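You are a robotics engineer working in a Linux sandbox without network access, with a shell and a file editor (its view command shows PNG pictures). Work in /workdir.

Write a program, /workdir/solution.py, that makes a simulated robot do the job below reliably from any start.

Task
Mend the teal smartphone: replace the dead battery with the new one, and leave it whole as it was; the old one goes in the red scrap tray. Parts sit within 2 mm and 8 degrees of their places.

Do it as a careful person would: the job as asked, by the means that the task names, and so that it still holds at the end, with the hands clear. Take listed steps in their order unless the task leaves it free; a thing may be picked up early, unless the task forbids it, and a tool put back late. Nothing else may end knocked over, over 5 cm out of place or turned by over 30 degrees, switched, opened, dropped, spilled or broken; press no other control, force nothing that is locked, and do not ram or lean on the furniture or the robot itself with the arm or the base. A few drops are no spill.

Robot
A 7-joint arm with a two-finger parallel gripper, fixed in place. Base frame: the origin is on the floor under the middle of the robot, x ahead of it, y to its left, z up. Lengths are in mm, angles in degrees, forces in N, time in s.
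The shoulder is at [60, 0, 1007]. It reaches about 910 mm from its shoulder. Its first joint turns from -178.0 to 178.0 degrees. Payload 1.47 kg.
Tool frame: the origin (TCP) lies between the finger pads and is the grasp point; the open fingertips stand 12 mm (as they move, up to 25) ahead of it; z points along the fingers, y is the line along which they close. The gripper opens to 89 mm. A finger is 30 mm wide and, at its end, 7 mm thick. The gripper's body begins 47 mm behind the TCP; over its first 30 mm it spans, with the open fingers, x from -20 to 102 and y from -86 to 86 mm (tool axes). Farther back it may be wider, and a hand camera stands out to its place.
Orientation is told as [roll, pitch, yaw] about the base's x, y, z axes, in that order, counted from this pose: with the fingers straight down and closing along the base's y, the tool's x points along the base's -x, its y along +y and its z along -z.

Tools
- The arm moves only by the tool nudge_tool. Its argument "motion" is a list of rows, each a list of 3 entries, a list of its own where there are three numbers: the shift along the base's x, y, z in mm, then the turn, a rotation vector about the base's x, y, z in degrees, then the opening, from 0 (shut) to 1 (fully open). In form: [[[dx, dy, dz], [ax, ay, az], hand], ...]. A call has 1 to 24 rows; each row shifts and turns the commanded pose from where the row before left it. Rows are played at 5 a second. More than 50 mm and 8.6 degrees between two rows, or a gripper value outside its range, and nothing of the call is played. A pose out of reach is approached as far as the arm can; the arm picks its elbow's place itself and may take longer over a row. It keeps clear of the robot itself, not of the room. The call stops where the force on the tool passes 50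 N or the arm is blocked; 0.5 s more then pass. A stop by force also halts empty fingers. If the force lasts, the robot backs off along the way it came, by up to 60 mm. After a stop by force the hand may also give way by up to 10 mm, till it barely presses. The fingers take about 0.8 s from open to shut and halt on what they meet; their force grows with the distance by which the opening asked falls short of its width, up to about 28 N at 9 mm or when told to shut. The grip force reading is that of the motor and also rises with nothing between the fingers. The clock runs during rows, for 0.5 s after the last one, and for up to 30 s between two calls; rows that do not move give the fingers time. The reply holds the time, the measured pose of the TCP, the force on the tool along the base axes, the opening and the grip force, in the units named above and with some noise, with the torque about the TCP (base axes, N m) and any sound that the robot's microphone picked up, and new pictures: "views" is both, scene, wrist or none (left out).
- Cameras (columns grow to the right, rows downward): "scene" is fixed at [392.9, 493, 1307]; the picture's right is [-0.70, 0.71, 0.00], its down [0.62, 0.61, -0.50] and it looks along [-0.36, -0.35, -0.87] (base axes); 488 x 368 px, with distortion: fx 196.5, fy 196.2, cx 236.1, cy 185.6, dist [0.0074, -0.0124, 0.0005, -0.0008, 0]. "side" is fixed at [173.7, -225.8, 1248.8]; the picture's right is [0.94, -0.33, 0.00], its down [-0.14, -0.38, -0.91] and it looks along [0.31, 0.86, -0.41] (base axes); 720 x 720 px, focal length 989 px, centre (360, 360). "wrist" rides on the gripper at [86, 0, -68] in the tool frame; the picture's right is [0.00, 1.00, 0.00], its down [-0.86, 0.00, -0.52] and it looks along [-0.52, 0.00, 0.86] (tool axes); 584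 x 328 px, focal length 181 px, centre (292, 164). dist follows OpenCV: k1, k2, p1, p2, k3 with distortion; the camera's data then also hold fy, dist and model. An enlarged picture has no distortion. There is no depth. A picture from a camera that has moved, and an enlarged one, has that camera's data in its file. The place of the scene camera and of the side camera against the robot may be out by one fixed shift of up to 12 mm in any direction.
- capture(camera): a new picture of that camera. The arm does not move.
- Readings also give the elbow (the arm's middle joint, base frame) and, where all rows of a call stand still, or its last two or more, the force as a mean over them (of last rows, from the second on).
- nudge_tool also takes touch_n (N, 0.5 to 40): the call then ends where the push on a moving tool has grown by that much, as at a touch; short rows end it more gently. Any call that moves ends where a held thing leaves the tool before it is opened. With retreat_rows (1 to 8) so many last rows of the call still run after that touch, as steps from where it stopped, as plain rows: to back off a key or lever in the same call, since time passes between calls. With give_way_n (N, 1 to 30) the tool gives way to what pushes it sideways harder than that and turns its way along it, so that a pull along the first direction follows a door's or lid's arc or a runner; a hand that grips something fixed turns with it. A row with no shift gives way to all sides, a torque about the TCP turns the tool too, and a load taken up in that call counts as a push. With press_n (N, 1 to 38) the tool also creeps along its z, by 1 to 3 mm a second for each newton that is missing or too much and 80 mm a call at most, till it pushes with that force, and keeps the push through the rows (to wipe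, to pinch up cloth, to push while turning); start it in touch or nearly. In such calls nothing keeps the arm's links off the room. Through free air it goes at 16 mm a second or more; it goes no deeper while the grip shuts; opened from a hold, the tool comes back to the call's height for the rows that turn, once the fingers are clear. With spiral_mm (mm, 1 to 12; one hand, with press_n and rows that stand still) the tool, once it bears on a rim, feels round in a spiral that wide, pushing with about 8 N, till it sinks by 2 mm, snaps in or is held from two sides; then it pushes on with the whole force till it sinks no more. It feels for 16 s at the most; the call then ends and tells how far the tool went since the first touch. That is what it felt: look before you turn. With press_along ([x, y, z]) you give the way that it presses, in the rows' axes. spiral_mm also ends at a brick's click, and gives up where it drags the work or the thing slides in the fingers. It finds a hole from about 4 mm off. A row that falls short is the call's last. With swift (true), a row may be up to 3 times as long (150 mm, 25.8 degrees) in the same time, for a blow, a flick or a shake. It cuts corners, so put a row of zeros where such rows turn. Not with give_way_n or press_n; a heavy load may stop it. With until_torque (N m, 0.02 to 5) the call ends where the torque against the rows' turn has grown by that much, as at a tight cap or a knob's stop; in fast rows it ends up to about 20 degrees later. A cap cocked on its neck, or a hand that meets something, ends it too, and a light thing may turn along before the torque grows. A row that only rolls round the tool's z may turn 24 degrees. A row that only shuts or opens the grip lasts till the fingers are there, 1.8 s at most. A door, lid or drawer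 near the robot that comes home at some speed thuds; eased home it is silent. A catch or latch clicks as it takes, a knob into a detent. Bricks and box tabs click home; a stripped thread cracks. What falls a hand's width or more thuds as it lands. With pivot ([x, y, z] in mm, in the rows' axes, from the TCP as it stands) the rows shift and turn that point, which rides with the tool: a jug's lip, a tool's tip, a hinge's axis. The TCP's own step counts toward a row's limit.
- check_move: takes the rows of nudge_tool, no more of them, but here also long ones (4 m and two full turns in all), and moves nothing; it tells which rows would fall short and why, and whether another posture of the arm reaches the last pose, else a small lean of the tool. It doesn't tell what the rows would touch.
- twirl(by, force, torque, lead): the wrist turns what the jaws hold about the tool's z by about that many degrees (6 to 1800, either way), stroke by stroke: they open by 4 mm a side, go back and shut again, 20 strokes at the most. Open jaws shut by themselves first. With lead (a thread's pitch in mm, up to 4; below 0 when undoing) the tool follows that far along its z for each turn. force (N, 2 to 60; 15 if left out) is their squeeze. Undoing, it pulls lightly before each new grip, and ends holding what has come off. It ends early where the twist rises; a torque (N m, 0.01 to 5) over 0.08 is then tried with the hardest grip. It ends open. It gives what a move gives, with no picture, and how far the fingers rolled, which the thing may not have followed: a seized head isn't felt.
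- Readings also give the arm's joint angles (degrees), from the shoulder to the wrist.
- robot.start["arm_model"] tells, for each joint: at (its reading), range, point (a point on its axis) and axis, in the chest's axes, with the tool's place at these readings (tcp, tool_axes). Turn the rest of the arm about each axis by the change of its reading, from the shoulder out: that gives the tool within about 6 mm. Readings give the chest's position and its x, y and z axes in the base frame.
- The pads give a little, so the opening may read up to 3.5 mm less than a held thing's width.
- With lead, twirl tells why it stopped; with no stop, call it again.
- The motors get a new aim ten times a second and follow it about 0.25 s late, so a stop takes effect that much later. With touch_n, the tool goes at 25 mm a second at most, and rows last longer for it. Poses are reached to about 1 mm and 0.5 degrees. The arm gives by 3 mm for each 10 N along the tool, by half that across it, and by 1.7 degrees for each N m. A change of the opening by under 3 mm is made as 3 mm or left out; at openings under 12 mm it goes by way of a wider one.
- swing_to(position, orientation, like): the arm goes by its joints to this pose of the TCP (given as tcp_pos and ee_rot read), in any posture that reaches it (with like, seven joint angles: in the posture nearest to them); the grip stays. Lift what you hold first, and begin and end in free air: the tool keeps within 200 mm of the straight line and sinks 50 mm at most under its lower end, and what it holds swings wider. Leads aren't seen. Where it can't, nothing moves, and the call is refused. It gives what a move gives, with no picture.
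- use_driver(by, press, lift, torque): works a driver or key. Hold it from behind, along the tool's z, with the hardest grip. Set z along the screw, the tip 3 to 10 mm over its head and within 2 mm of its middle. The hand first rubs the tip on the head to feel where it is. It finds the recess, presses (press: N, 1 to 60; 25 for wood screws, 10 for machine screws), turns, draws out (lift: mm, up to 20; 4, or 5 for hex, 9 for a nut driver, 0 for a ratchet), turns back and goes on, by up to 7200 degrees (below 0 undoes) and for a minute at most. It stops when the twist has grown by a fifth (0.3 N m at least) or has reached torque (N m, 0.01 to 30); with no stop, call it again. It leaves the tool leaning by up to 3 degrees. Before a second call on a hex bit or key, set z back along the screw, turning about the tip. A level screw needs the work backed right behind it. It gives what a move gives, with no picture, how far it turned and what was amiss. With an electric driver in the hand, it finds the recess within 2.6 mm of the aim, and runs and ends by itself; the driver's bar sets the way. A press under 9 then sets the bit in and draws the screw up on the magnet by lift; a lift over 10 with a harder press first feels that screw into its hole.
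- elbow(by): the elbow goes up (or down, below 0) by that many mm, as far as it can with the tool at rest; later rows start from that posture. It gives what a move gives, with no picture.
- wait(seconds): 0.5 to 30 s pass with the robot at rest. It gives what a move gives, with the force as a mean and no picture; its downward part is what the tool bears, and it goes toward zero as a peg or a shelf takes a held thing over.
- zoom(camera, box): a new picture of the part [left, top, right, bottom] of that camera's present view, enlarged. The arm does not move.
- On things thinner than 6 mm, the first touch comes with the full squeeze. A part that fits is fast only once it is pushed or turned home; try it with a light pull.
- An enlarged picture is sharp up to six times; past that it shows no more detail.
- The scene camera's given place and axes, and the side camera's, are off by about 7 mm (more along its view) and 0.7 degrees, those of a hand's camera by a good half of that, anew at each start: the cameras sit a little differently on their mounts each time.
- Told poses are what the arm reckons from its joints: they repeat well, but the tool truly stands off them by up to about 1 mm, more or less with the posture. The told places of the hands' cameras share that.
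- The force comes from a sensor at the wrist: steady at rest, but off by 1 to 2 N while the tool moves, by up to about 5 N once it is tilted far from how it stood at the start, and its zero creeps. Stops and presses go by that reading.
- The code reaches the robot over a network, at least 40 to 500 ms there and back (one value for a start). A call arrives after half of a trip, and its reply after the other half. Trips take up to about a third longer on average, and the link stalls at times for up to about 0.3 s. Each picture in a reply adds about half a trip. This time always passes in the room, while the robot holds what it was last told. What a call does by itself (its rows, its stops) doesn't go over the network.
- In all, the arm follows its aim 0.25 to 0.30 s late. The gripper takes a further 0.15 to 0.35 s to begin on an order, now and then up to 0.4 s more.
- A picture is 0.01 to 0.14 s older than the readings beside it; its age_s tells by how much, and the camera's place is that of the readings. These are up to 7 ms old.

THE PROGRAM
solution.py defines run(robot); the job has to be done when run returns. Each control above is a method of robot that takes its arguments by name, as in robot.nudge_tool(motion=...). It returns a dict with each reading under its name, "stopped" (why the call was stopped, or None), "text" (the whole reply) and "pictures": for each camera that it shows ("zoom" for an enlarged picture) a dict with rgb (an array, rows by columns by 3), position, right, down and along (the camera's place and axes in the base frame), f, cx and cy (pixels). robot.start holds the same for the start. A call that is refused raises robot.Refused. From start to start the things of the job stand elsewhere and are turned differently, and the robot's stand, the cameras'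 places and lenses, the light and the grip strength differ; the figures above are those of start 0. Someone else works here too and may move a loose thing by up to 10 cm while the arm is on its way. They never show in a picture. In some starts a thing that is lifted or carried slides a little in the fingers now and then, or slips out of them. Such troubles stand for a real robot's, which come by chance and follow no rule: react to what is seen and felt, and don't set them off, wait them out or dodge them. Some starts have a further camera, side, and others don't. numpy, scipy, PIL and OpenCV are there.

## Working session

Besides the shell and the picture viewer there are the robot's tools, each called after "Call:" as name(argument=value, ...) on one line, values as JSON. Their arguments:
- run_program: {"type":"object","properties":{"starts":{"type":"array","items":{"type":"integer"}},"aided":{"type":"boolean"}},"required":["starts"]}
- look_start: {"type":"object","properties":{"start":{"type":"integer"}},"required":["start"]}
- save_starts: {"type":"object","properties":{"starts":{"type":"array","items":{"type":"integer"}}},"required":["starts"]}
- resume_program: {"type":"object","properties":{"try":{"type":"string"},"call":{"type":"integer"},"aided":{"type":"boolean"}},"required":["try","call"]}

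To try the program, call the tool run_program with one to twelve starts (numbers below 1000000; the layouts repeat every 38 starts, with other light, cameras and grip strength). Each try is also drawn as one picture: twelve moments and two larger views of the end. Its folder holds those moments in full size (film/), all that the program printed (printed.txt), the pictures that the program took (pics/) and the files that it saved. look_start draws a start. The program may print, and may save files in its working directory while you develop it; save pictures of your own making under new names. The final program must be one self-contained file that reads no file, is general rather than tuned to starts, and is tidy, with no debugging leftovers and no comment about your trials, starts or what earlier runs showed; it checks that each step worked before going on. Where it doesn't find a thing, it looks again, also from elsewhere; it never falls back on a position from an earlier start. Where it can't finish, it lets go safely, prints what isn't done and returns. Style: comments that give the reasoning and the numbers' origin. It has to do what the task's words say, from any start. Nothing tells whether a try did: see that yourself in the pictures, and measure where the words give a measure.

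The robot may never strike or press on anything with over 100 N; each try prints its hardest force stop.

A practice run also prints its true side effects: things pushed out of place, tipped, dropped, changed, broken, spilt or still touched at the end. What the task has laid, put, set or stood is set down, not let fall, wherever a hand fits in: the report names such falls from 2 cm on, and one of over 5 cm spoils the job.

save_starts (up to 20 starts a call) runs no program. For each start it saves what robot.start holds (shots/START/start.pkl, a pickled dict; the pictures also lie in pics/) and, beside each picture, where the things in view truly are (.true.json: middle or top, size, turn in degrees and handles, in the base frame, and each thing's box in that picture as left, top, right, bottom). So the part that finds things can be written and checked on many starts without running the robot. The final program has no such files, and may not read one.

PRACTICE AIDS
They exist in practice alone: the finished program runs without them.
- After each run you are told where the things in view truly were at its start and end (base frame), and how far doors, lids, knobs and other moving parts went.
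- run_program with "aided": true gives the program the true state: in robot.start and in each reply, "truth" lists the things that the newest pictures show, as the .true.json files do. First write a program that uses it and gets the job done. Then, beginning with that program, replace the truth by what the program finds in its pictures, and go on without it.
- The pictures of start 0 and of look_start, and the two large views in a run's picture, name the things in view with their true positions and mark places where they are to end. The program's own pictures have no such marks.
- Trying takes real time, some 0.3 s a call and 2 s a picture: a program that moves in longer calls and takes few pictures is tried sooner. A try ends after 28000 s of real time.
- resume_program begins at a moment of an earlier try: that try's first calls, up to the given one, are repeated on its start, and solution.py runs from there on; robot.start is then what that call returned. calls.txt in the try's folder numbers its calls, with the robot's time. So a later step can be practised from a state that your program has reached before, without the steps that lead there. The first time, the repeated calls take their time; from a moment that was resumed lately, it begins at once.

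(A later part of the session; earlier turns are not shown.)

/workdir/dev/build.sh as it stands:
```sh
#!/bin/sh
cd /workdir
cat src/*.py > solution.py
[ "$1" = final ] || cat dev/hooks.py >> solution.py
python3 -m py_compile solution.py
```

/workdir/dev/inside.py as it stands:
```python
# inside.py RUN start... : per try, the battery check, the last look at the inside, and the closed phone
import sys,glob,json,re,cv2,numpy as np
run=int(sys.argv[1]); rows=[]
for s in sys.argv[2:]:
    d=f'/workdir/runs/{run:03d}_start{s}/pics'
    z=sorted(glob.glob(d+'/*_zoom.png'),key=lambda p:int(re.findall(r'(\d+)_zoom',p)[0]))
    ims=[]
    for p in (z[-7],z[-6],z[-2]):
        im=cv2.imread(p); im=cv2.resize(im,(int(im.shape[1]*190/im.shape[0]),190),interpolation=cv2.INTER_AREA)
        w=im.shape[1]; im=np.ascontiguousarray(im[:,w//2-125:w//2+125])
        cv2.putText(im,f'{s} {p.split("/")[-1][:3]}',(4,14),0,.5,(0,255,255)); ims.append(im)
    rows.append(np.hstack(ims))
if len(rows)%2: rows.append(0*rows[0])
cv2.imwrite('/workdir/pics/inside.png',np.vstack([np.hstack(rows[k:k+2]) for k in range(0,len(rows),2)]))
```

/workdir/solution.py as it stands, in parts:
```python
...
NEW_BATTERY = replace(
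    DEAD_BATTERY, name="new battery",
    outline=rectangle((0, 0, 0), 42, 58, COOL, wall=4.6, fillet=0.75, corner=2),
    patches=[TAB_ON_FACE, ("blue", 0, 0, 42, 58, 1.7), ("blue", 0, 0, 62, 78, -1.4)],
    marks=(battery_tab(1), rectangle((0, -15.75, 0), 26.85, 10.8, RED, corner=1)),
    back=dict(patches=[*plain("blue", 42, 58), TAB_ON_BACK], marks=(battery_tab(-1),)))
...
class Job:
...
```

```bash
cd /workdir && python3 dev/resume7627.py 93 11416 353,580 6 4 '{COVER:(361,441,748,45),COIL:(486,532,746,60),BRACKET:(387,654,744.5,-45),DEAD_BATTERY:(228,521,748.6,-69),NEW_BATTERY:(298,430,749,38)}' && cat >> solution.py <<'E'
_tk=Job.take
def _t(self,part):
    if not _J.get('once'):
        _J['once']=1; self.failed=[np.eye(4),np.eye(4)]
    return _tk(self,part)
Job.take=_t
_lc=Job.locate
def _l(self,part):
    if not _J.get('once2'):
        _J['once2']=1; self.arm.fallen.add(NEW_BATTERY)
    return _lc(self,part)
Job.locate=_l
E
python3 -m py_compile solution.py
```

```text
/workdir/runs/093_start11416/pics/021_zoom.png 1.0
/workdir/runs/093_start11416/pics/024_zoom.png 0.9206349206349206
/workdir/runs/093_start11416/pics/026_zoom.png 0.8253968253968254
/workdir/runs/093_start11416/pics/029_zoom.png 0.9285714285714286
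/workdir/runs/093_start11416/pics/031_zoom.png 0.9206349206349206
[ -1.41   1.45  11.18  -0.15  -0.41  -0.27 353.11 580.76  45.04] 2.1740081084219876 [0.86 0.88 0.84]
```

Call:
resume_program(try="093_start11416", call=280)

```text
start 11416: the program ran to its end; ended at 1095 s after 354 calls; force stops 0; side effects: none; picture: runs/095_start11416/film.png
truly, at the start (base frame, mm): new battery middle [294.0, 369.0, 754.0], turned 46.0 degrees; smartphone cover middle [353.0, 580.0, 775.0], turned 45.0 degrees; red scrap tray top [227.0, 517.0, 744.0], turned 31.0 degrees; scrap tray middle [227.0, 517.0, 752.0], turned 31.0 degrees; door lever middle [-271.0, 538.0, 1021.0], turned to -0.0 degrees (shut 0.0, open 40.0); battery rest middle [299.0, 365.0, 746.0], turned 46.0 degrees; smartphone leaflet middle [150.0, 744.0, 873.0], turned 45.0 degrees
truly, at the end (base frame, mm): new battery middle [357.0, 576.0, 773.0], turned 45.0 degrees; smartphone cover middle [353.0, 580.0, 775.0], turned 45.0 degrees; dead battery middle [226.0, 521.0, 746.0], turned -69.0 degrees; red scrap tray top [227.0, 517.0, 744.0], turned 31.0 degrees; scrap tray middle [227.0, 517.0, 752.0], turned 31.0 degrees; smartphone leaflet middle [150.0, 744.0, 873.0], turned 45.0 degrees; battery rest middle [299.0, 365.0, 746.0], turned 46.0 degrees; polishing cloth middle [582.0, 831.0, 758.0], its own corners [[637.0, 819.0, 741.0], [625.0, 898.0, 751.0], [454.0, 826.0, 741.0], [596.0, 770.0, 741.0]], 24% lying open
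truly, parts that move: door lever turns from 0 (shut) to 40 (open) degrees: -0 at the start, -0 to -0 on the way, -0 at the end
it is hemmed in cpu 120
```

```bash
cd /workdir && cp solution.py dev/dbg11416.py.txt; cp src_v10/final_solution.py.txt solution.py && d=$(ls -d runs/*_start11416 | tail -1); echo $d; grep -v "settle\|push \[\|shut \|tray True" $d/log.txt | cut -c1-170 | head -70
```

```text
runs/095_start11416
   552 #10  sight new battery [-142.4  -68.3  -31.3   -1.     7.2   -4.8] q0.84 m0.79  n 402 
   569 #12  measure new battery [-142.3  -68.   -31.3   -1.     7.1   -4.8] q0.93 n 2 
   569 #13  HOLD new battery turn 270 [-25. -15.] cost 4.8 slope 22
   571 #15  measure cover [ -92.9 -104.4  -30.9   -0.1   -0.    -2.7] q0.87 n 2 
   571 #16  HOLD cover turn 0 [-27.   0.] cost 4.2 slope 0
   595 #33  straddle [-0.15 -0.18 -1.56 -0.17  0.12  0.25] F [ 0.1 -0.2  0.3]
   600 #36  picked cover [ 0.02  0.18  1.19  0.07 -0.12 -0.25] 58.8
   600 #36  spot for cover [ -56. -128.  -31.   -0.   -0. -105.]
   618 #45  released
   631 #51  sight cover [ -56.2 -128.   -31.4   -0.     0.  -104.6] q0.92 m0.92  n 336 
   640 #53  measure cover [ -55.9 -128.1  -31.    -0.1    0.1 -104.7] q0.91 n 2 
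   640 #53  >> Setback (fit the new battery): it is hemmed in
   670 #63  sight new battery [-142.4  -68.3  -31.5   -1.1    7.4   -4.7] q0.90 m0.85  n 426 
   689 #65  measure new battery [-142.4  -67.9  -31.5   -1.1    7.3   -4.6] q0.96 n 2 
   689 #66  HOLD new battery turn 0 [ 8. 15.] cost 4.2 slope 15
   705 #76  straddle [-0.15  0.69  0.41  0.17 -0.17  0.06] F [-0.1 -0.3  0.2]
   709 #79  picked new battery [ 0.28 -0.26 -0.66  0.03 -0.02 -0.04] 42.0
   709 #79  spot for new battery [-224.   -40.   -34.4    0.     0.    15. ]
   723 #86  released
   750 #93  sight new battery [-222.8  -40.   -34.5   -0.1   -0.    14.8] q0.91 m0.91  n 423 
   771 #95  measure new battery [-222.7  -39.5  -34.4   -0.    -0.    14.9] q0.94 n 2 
   790 #110 picked new battery [ 0.35 -0.38  0.17  0.07 -0.03  0.01] 42.0
   795 #114 board [ 0.18  0.32  0.06  0.01 -0.01  0.09] [0.98]
   795 #115 grip new battery [ 0.22 -0.57  0.35  0.08 -0.19  0.07] [0.87] 42.0
   812 #128 released
   816 #132 measure new battery [ -0.2 -13.2  -3.6  -0.1   0.    0.1] q0.84 n 2 
   816 #133 board [-0.02  0.05  0.07  0.01 -0.01  0.05] [0.96]
   826 #139 touch 0.37 F [ 0.03 -0.12  0.53]
   826 #139 >> Done: fit the new battery
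   841 #150 measure connector bracket [ 76.3  27.7 -34.5   0.   -0.  -90.2] q1.00 n 2 
   862 #168 picked connector bracket [-0.36 -0.15 -0.12 -0.2  -0.17 -0.3 ] 36.0
   868 #172 board [-0.06  0.08  0.05  0.   -0.01 -0.03] [0.8]
   868 #173 grip connector bracket [ 0.15  0.18 -0.35 -0.19 -0.17 -0.14] [0.82] 36.0
   887 #189 heard snap
   895 #195 released
   901 #200 measure connector bracket [ 0.2 26.5 -1.8 -0.  -0.   0.2] q0.92 n 2 
   901 #201 board [ 0.33 -0.09  0.08  0.01 -0.01  0.03] [1.0]
   912 #207 touch 0.06 F [-0.03 -0.06  0.41]
   912 #207 >> Done: refit the connector bracket
   924 #218 measure coil plate [  60.3 -128.2  -33.     0.     0.    15.2] q1.00 n 2 
   940 #230 picked coil plate [-0.1  -0.22  0.21  0.05 -0.1   0.01] 48.0
   945 #234 board [ 0.24  0.02  0.04  0.   -0.01  0.08] [0.98]
   945 #235 grip coil plate [ 0.15 -0.15  0.16  0.25 -0.09  0.26] (0.72, 0.72, 31, 0.25) 48.0
   971 #255 released
   975 #259 measure coil plate [ -0.2 -12.5  -1.9   0.   -0.   -0.7] q0.75 n 2 
   975 #260 board [-0.04  0.14 -0.07 -0.   -0.01  0.05] [0.96]
   986 #267 touch 0.11 F [-0.07  0.2   0.61]
   986 #267 >> Done: refit the coil plate
  1000 #277 measure cover [ -56.2 -128.2  -31.    -0.1    0.1 -104.7] q0.94 n 2 
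  1004 #280 measure coil plate [ -0.  -12.2  -1.9   0.   -0.   -0.6] q0.75 n 2 
  1014 #288 measure cover [ -55.8 -128.4  -31.    -0.1    0.1 -104.7] q0.94 n 2 
  1037 #307 picked cover [ 0.37  0.26 -0.13  0.19  0.09  0.04] 58.8
  1044 #311 board [-0.14  0.29 -0.07 -0.01 -0.01  0.08] [0.91]
  1045 #313 grip cover [ 0.23 -0.08  0.05  0.19  0.07  0.17] [0.96] 58.8
  1067 #331 heard snap
  1076 #338 released
  1080 #342 measure cover [ 0.1 -0.3  0.1 -0.1 -0.   0. ] q0.92 n 2 
  1090 #348 touch 0.44 F [ 0.28 -0.37  0.87]
  1090 #348 >> Done: refit the cover
  1095 #352 >> Done: stand clear
```

```bash
cd /workdir && sh dev/build.sh final && diff src_v10/final_solution.py.txt solution.py; awk 'length>100' solution.py | wc -l; grep -nE "truth|open\(|pickle|_log|development" solution.py; mkdir -p src_v11 && cp src/*.py src_v11/ && cp solution.py src_v11/final_solution.py.txt; md5sum solution.py
```

```text
1468a1469,1485
>     def make_room(self, part):
>         """Frees a part that the fingers have not got at. The first time, another part that lies
>         on the mat where a finger should go is laid elsewhere; otherwise it is shifted itself."""
>         T = self.places[part]
>         beside = self.area(T, part.size[0] + 2 * FINGER_ROOM, part.size[1])
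>         in_the_way = [other for other, place in self.places.items()
>                       if other is not part and self.on_mat(other, place)
>                       and (beside & self.area(place, *other.size[:2])).any()]
>         if in_the_way and len(self.failed) == 3:
>             self.locate(in_the_way[0])
>             self.take(in_the_way[0])
>             self.put_aside(in_the_way[0])
>         elif np.ptp(apply(T, part.corners()[::2])[:, 2]) > 15:
>             self.shove(part)        # with one edge that high, it leans on the phone or the tray
>         else:
>             self.drag(part)
> 
1478,1480c1495
<             # With one edge 15 mm over the other, it is propped on the phone or the tray.
<             leaning = np.ptp(apply(T, part.corners()[::2])[:, 2]) > 15
<             (self.shove if leaning else self.drag)(part)
---
>             self.make_room(part)
0
ae8bcdbabf43c7fcba8e27ba379857c6  solution.py
```

Call:
run_program(starts=[11447,11449,11451,11453,11454,11455,11457,11459,11461,11463])

```text
start 11447: the program ran to its end; ended at 563 s after 426 calls; force stops 0; side effects: none; picture: runs/096_start11447/film.png
truly, at the start (base frame, mm): new battery middle [288.0, 306.0, 754.0], turned 47.0 degrees; smartphone cover middle [353.0, 509.0, 775.0], turned 45.0 degrees; red scrap tray top [201.0, 442.0, 744.0], turned 45.0 degrees; battery rest middle [293.0, 301.0, 746.0], turned 47.0 degrees; scrap tray middle [201.0, 442.0, 752.0], turned 45.0 degrees
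truly, at the end (base frame, mm): new battery middle [357.0, 505.0, 773.0], turned 45.0 degrees; smartphone cover middle [353.0, 509.0, 775.0], turned 45.0 degrees; dead battery middle [202.0, 443.0, 746.0], turned -45.0 degrees; red scrap tray top [201.0, 442.0, 744.0], turned 45.0 degrees; scrap tray middle [201.0, 442.0, 752.0], turned 45.0 degrees; smartphone leaflet middle [177.0, 683.0, 873.0], turned 46.0 degrees; battery rest middle [293.0, 301.0, 746.0], turned 47.0 degrees; polishing cloth middle [582.0, 760.0, 758.0], its own corners [[637.0, 748.0, 741.0], [625.0, 827.0, 751.0], [454.0, 755.0, 741.0], [596.0, 699.0, 741.0]], 24% lying open
Done: find the phone
Done: calibrate the hand camera
Done: take off the cover
Done: take out the coil plate
Done: take out the connector bracket
Done: put the dead battery in the scrap tray
Done: fit the new battery
Done: refit the connector bracket
Done: refit the coil plate
Done: refit the cover
Done: see that the dead battery is still in the tray
Done: stand clear

start 11449: the program ran to its end; ended at 652 s after 475 calls; force stops 0; side effects: none; picture: runs/096_start11449/film.png
truly, at the start (base frame, mm): new battery middle [335.0, 300.0, 754.0], turned 45.0 degrees; smartphone cover middle [354.0, 438.0, 775.0], turned 45.0 degrees; red scrap tray top [202.0, 371.0, 744.0], turned 45.0 degrees; smartphone leaflet middle [153.0, 578.0, 873.0], turned 49.0 degrees; door lever middle [-271.0, 396.0, 1021.0], turned to -0.0 degrees (shut 0.0, open 40.0); scrap tray middle [202.0, 371.0, 752.0], turned 45.0 degrees
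truly, at the end (base frame, mm): new battery middle [357.0, 435.0, 773.0], turned 45.0 degrees; smartphone cover middle [354.0, 438.0, 775.0], turned 45.0 degrees; dead battery middle [207.0, 378.0, 746.0], turned -45.0 degrees; red scrap tray top [202.0, 371.0, 744.0], turned 45.0 degrees; scrap tray middle [202.0, 371.0, 752.0], turned 45.0 degrees; smartphone leaflet middle [153.0, 578.0, 873.0], turned 49.0 degrees; battery rest middle [340.0, 295.0, 746.0], turned 45.0 degrees; polishing cloth middle [582.0, 689.0, 758.0], its own corners [[637.0, 677.0, 741.0], [625.0, 756.0, 751.0], [455.0, 684.0, 741.0], [597.0, 628.0, 741.0]], 24% lying open
truly, parts that move: door lever turns from 0 (shut) to 40 (open) degrees: -0 at the start, -0 to -0 on the way, -0 at the end
Done: find the phone
Done: calibrate the hand camera
Done: take off the cover
Done: take out the coil plate
Done: take out the connector bracket
Done: put the dead battery in the scrap tray
Done: fit the new battery
Done: refit the connector bracket
Done: refit the coil plate
Done: refit the cover
Done: see that the dead battery is still in the tray
Done: stand clear

start 11451: the program ran to its end; ended at 778 s after 545 calls; force stops 0; side effects: none; picture: runs/096_start11451/film.png
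truly, at the start (base frame, mm): new battery middle [319.0, 409.0, 754.0], turned 18.0 degrees; smartphone cover middle [353.0, 580.0, 775.0], turned 45.0 degrees; red scrap tray top [229.0, 506.0, 744.0], turned 122.0 degrees; door lever middle [-271.0, 538.0, 1021.0], turned to -0.0 degrees (shut 0.0, open 40.0); scrap tray middle [229.0, 506.0, 752.0], turned 122.0 degrees
truly, at the end (base frame, mm): new battery middle [357.0, 576.0, 773.0], turned 45.0 degrees; smartphone cover middle [353.0, 580.0, 775.0], turned 45.0 degrees; dead battery middle [233.0, 509.0, 746.0], turned -58.0 degrees; red scrap tray top [229.0, 506.0, 744.0], turned 122.0 degrees; scrap tray middle [229.0, 506.0, 752.0], turned 122.0 degrees; smartphone leaflet middle [157.0, 757.0, 873.0], turned 46.0 degrees; battery rest middle [322.0, 402.0, 746.0], turned 18.0 degrees; polishing cloth middle [582.0, 831.0, 758.0], its own corners [[637.0, 819.0, 741.0], [625.0, 898.0, 751.0], [454.0, 826.0, 741.0], [596.0, 770.0, 741.0]], 24% lying open
truly, parts that move: door lever turns from 0 (shut) to 40 (open) degrees: -0 at the start, -0 to -0 on the way, -0 at the end
Done: find the phone
Done: calibrate the hand camera
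Done: take off the cover
Done: take out the coil plate
Done: take out the connector bracket
Done: put the dead battery in the scrap tray
Done: fit the new battery
Setback (refit the connector bracket): the fingers do not close on it
Done: refit the connector bracket
Setback (refit the coil plate): it slipped out of the fingers
Done: refit the coil plate
Done: refit the cover
Done: see that the dead battery is still in the tray
Done: stand clear

start 11453: the program ran to its end; ended at 645 s after 420 calls; force stops 0; side effects: none; picture: runs/096_start11453/film.png
truly, at the start (base frame, mm): new battery middle [251.0, 314.0, 754.0], turned 28.0 degrees; smartphone cover middle [353.0, 509.0, 775.0], turned 45.0 degrees; red scrap tray top [201.0, 442.0, 744.0], turned 45.0 degrees; battery rest middle [254.0, 309.0, 746.0], turned 28.0 degrees; scrap tray middle [201.0, 442.0, 752.0], turned 45.0 degrees; smartphone leaflet middle [170.0, 700.0, 873.0], turned 41.0 degrees
truly, at the end (base frame, mm): new battery middle [357.0, 505.0, 773.0], turned 45.0 degrees; smartphone cover middle [353.0, 509.0, 775.0], turned 45.0 degrees; dead battery middle [203.0, 443.0, 746.0], turned -45.0 degrees; red scrap tray top [201.0, 442.0, 744.0], turned 45.0 degrees; scrap tray middle [201.0, 442.0, 752.0], turned 45.0 degrees; smartphone leaflet middle [170.0, 700.0, 873.0], turned 41.0 degrees; battery rest middle [254.0, 309.0, 746.0], turned 28.0 degrees; polishing cloth middle [582.0, 760.0, 758.0], its own corners [[637.0, 748.0, 741.0], [625.0, 827.0, 751.0], [454.0, 755.0, 741.0], [596.0, 699.0, 741.0]], 24% lying open
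Done: find the phone
Done: calibrate the hand camera
Done: take off the cover
Done: take out the coil plate
Done: take out the connector bracket
Done: put the dead battery in the scrap tray
Done: fit the new battery
Done: refit the connector bracket
Done: refit the coil plate
Done: refit the cover
Done: see that the dead battery is still in the tray
Done: stand clear

start 11454: the program ran to its end; ended at 673 s after 436 calls; force stops 0; side effects: none; picture: runs/096_start11454/film.png
truly, at the start (base frame, mm): new battery middle [294.0, 369.0, 754.0], turned 46.0 degrees; smartphone cover middle [353.0, 580.0, 775.0], turned 45.0 degrees; red scrap tray top [227.0, 517.0, 744.0], turned 31.0 degrees; battery rest middle [299.0, 365.0, 746.0], turned 46.0 degrees
truly, at the end (base frame, mm): new battery middle [357.0, 576.0, 773.0], turned 45.0 degrees; smartphone cover middle [353.0, 580.0, 775.0], turned 45.0 degrees; dead battery middle [235.0, 522.0, 746.0], turned -59.0 degrees; red scrap tray top [227.0, 517.0, 744.0], turned 31.0 degrees; scrap tray middle [227.0, 517.0, 752.0], turned 31.0 degrees; smartphone leaflet middle [150.0, 744.0, 873.0], turned 45.0 degrees; battery rest middle [299.0, 365.0, 746.0], turned 46.0 degrees; polishing cloth middle [582.0, 831.0, 758.0], its own corners [[637.0, 819.0, 741.0], [625.0, 898.0, 751.0], [454.0, 826.0, 741.0], [596.0, 770.0, 741.0]], 24% lying open
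Done: find the phone
Done: calibrate the hand camera
Done: take off the cover
Done: take out the coil plate
Done: take out the connector bracket
Done: put the dead battery in the scrap tray
Done: fit the new battery
Done: refit the connector bracket
Done: refit the coil plate
Done: refit the cover
Done: see that the dead battery is still in the tray
Done: stand clear

start 11455: the program ran to its end; ended at 636 s after 470 calls; force stops 0; side effects: none; picture: runs/096_start11455/film.png
truly, at the start (base frame, mm): new battery middle [303.0, 425.0, 754.0], turned 32.0 degrees; smartphone cover middle [283.0, 580.0, 775.0], turned 45.0 degrees; red scrap tray top [131.0, 513.0, 744.0], turned 45.0 degrees; battery rest middle [306.0, 420.0, 746.0], turned 32.0 degrees; scrap tray middle [131.0, 513.0, 752.0], turned 45.0 degrees
truly, at the end (base frame, mm): new battery middle [286.0, 576.0, 773.0], turned 45.0 degrees; smartphone cover middle [283.0, 580.0, 775.0], turned 45.0 degrees; dead battery middle [131.0, 514.0, 746.0], turned -45.0 degrees; red scrap tray top [131.0, 513.0, 744.0], turned 45.0 degrees; scrap tray middle [131.0, 513.0, 752.0], turned 45.0 degrees; smartphone leaflet middle [88.0, 710.0, 873.0], turned 45.0 degrees; battery rest middle [307.0, 420.0, 746.0], turned 32.0 degrees; polishing cloth middle [511.0, 831.0, 758.0], its own corners [[567.0, 819.0, 741.0], [554.0, 898.0, 751.0], [384.0, 826.0, 741.0], [526.0, 770.0, 741.0]], 24% lying open
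Done: find the phone
Done: calibrate the hand camera
Done: take off the cover
Done: take out the coil plate
Done: take out the connector bracket
Done: put the dead battery in the scrap tray
Done: fit the new battery
Done: refit the connector bracket
Setback (refit the coil plate): the fingers do not close on it
Done: refit the coil plate
Done: refit the cover
Done: see that the dead battery is still in the tray
Done: stand clear

start 11457: the program ran to its end; ended at 559 s after 433 calls; force stops 0; side effects: none; picture: runs/096_start11457/film.png
truly, at the start (base frame, mm): new battery middle [212.0, 306.0, 754.0], turned 66.0 degrees; smartphone cover middle [283.0, 509.0, 775.0], turned 45.0 degrees; red scrap tray top [131.0, 442.0, 744.0], turned 45.0 degrees; battery rest middle [218.0, 304.0, 746.0], turned 66.0 degrees; scrap tray middle [131.0, 442.0, 752.0], turned 45.0 degrees
truly, at the end (base frame, mm): new battery middle [286.0, 505.0, 773.0], turned 45.0 degrees; smartphone cover middle [283.0, 509.0, 775.0], turned 45.0 degrees; dead battery middle [131.0, 443.0, 746.0], turned -45.0 degrees; red scrap tray top [131.0, 442.0, 744.0], turned 45.0 degrees; scrap tray middle [131.0, 442.0, 752.0], turned 45.0 degrees; battery rest middle [218.0, 304.0, 746.0], turned 66.0 degrees; smartphone leaflet middle [152.0, 738.0, 873.0], turned 45.0 degrees; polishing cloth middle [511.0, 760.0, 758.0], its own corners [[567.0, 748.0, 741.0], [554.0, 827.0, 751.0], [384.0, 755.0, 741.0], [526.0, 699.0, 741.0]], 24% lying open
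Done: find the phone
Done: calibrate the hand camera
Done: take off the cover
Done: take out the coil plate
Done: take out the connector bracket
Done: put the dead battery in the scrap tray
Done: fit the new battery
Done: refit the connector bracket
Done: refit the coil plate
Done: refit the cover
Done: see that the dead battery is still in the tray
Done: stand clear

start 11459: the program ran to its end; ended at 3696 s after 1059 calls; force stops 0; side effects: none; picture: runs/096_start11459/film.png
truly, at the start (base frame, mm): new battery middle [349.0, 377.0, 754.0], turned 37.0 degrees; smartphone cover middle [424.0, 580.0, 775.0], turned 45.0 degrees; red scrap tray top [305.0, 527.0, 744.0], turned 135.0 degrees; scrap tray middle [305.0, 527.0, 752.0], turned 135.0 degrees; battery rest middle [353.0, 371.0, 746.0], turned 37.0 degrees; smartphone leaflet middle [264.0, 805.0, 873.0], turned 48.0 degrees
truly, at the end (base frame, mm): new battery middle [428.0, 576.0, 773.0], turned 45.0 degrees; smartphone cover middle [424.0, 580.0, 775.0], turned 45.0 degrees; dead battery middle [305.0, 527.0, 746.0], turned -47.0 degrees; red scrap tray top [302.0, 524.0, 744.0], turned 133.0 degrees; scrap tray middle [302.0, 524.0, 752.0], turned 133.0 degrees; battery rest middle [353.0, 371.0, 746.0], turned 37.0 degrees; smartphone leaflet middle [264.0, 805.0, 873.0], turned 48.0 degrees; polishing cloth middle [652.0, 831.0, 758.0], its own corners [[708.0, 819.0, 741.0], [695.0, 898.0, 751.0], [525.0, 826.0, 741.0], [667.0, 770.0, 741.0]], 24% lying open
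Done: find the phone
Done: calibrate the hand camera
Done: take off the cover
Setback (take out the coil plate): it slipped out of the fingers
Done: take out the coil plate
Done: take out the connector bracket
Setback (put the dead battery in the scrap tray): it slipped out of the fingers
Setback (put the dead battery in the scrap tray): it may be standing on its edge
Setback (put the dead battery in the scrap tray): it slipped out of the fingers
Setback (put the dead battery in the scrap tray): the fingers do not close on it
Setback (put the dead battery in the scrap tray): it slipped out of the fingers
Done: put the dead battery in the scrap tray
Done: fit the new battery
Done: refit the connector bracket
Done: refit the coil plate
Done: refit the cover
Done: see that the dead battery is still in the tray
Done: stand clear

start 11461: the program ran to its end; ended at 656 s after 465 calls; force stops 0; side effects: none; picture: runs/096_start11461/film.png
truly, at the start (base frame, mm): new battery middle [290.0, 254.0, 754.0], turned 83.0 degrees; smartphone cover middle [353.0, 438.0, 775.0], turned 45.0 degrees; red scrap tray top [233.0, 395.0, 744.0], turned -145.0 degrees; battery rest middle [296.0, 253.0, 746.0], turned 83.0 degrees
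truly, at the end (base frame, mm): new battery middle [357.0, 435.0, 773.0], turned 45.0 degrees; smartphone cover middle [353.0, 438.0, 775.0], turned 45.0 degrees; dead battery middle [241.0, 399.0, 746.0], turned -55.0 degrees; red scrap tray top [233.0, 395.0, 744.0], turned -145.0 degrees; scrap tray middle [233.0, 395.0, 752.0], turned -145.0 degrees; smartphone leaflet middle [164.0, 607.0, 873.0], turned 47.0 degrees; battery rest middle [296.0, 253.0, 746.0], turned 83.0 degrees; polishing cloth middle [582.0, 689.0, 758.0], its own corners [[637.0, 677.0, 741.0], [625.0, 756.0, 751.0], [454.0, 685.0, 741.0], [596.0, 628.0, 741.0]], 24% lying open
Done: find the phone
Done: calibrate the hand camera
Done: take off the cover
Done: take out the coil plate
Done: take out the connector bracket
Done: put the dead battery in the scrap tray
Done: fit the new battery
Done: refit the connector bracket
Done: refit the coil plate
Done: refit the cover
Done: see that the dead battery is still in the tray
Done: stand clear

start 11463: the program ran to its end; ended at 609 s after 446 calls; force stops 0; side effects: none; picture: runs/096_start11463/film.png
truly, at the start (base frame, mm): new battery middle [239.0, 408.0, 754.0], turned 31.0 degrees; smartphone cover middle [318.0, 615.0, 775.0], turned 45.0 degrees; red scrap tray top [196.0, 574.0, 744.0], turned -33.0 degrees; door lever middle [-307.0, 573.0, 1021.0], turned to -0.0 degrees (shut 0.0, open 40.0); door middle [-511.0, 369.0, 999.0], turned to 0.0 degrees (shut 0.0, open 100.0)
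truly, at the end (base frame, mm): new battery middle [322.0, 611.0, 773.0], turned 45.0 degrees; smartphone cover middle [318.0, 615.0, 775.0], turned 45.0 degrees; dead battery middle [199.0, 578.0, 746.0], turned -33.0 degrees; red scrap tray top [196.0, 574.0, 744.0], turned -33.0 degrees; scrap tray middle [196.0, 574.0, 752.0], turned -33.0 degrees; battery rest middle [242.0, 402.0, 746.0], turned 31.0 degrees; smartphone leaflet middle [180.0, 847.0, 873.0], turned 50.0 degrees; polishing cloth middle [546.0, 866.0, 758.0], its own corners [[602.0, 854.0, 741.0], [589.0, 933.0, 751.0], [419.0, 861.0, 741.0], [561.0, 805.0, 741.0]], 24% lying open
truly, parts that move: door lever turns from 0 (shut) to 40 (open) degrees: -0 at the start, -0 to -0 on the way, -0 at the end; door turns from 0 (shut) to 100 (open) degrees: 0 at the start, 0 to 0 on the way, 0 at the end
Done: find the phone
Done: calibrate the hand camera
Done: take off the cover
Done: take out the coil plate
Done: take out the connector bracket
Done: put the dead battery in the scrap tray
Done: fit the new battery
Done: refit the connector bracket
Done: refit the coil plate
Done: refit the cover
Done: see that the dead battery is still in the tray
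Done: stand clear
```

```bash
cd /workdir && md5sum solution.py runs/096_start11463/solution.py && python3 dev/inside.py 96 11447 11449 11451 11453 11454 11455 11457 11459 11461 11463
```

```text
ae8bcdbabf43c7fcba8e27ba379857c6  solution.py
ae8bcdbabf43c7fcba8e27ba379857c6  runs/096_start11463/solution.py
```

View /workdir/pics/inside.png

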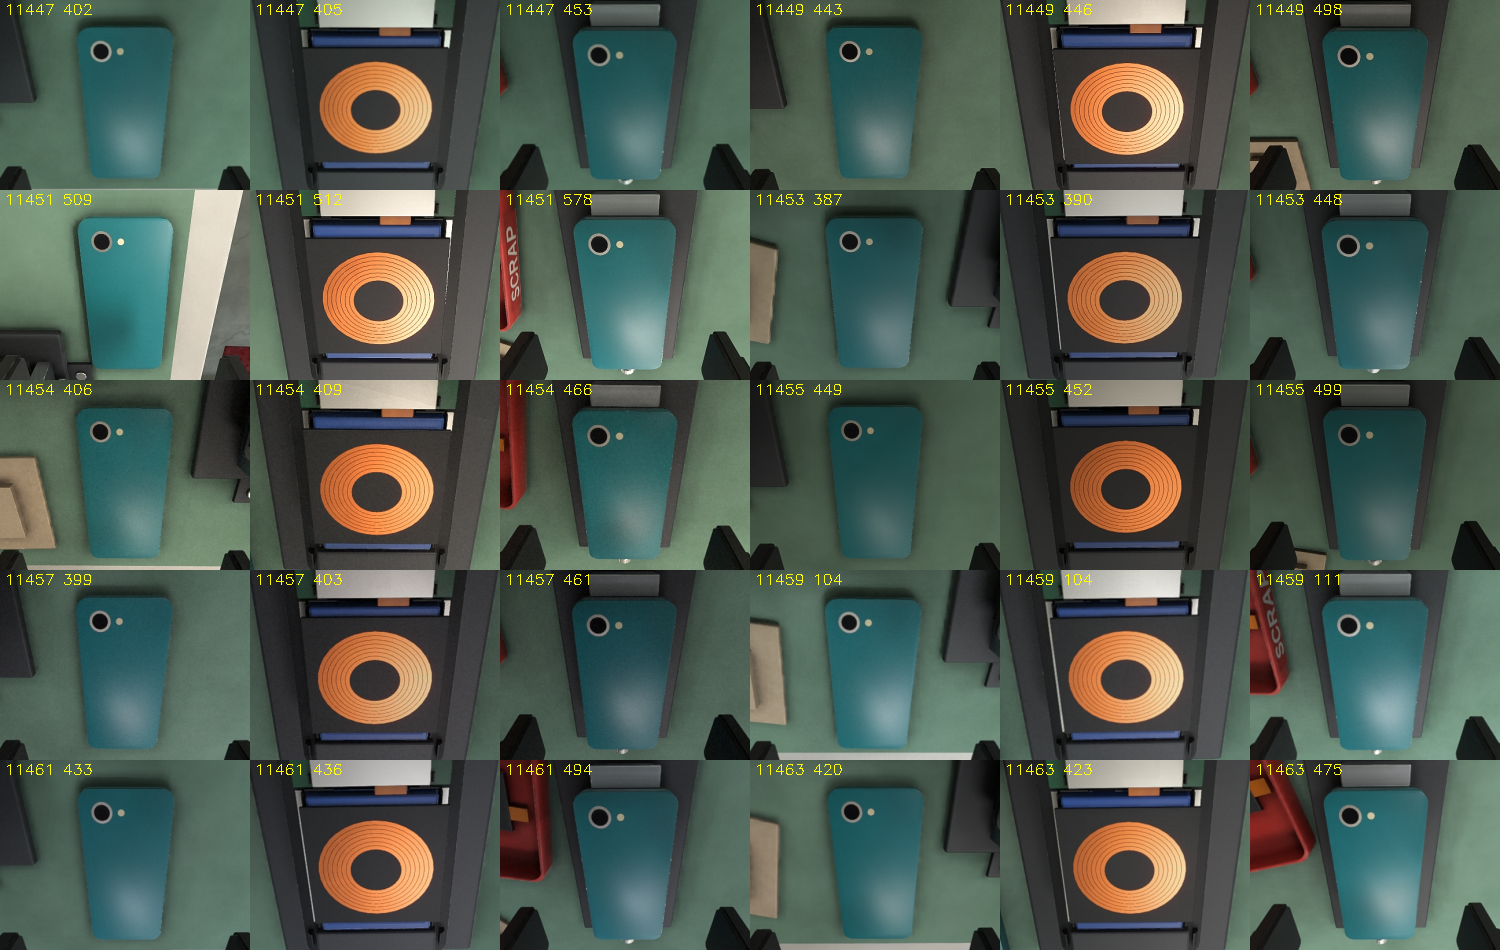

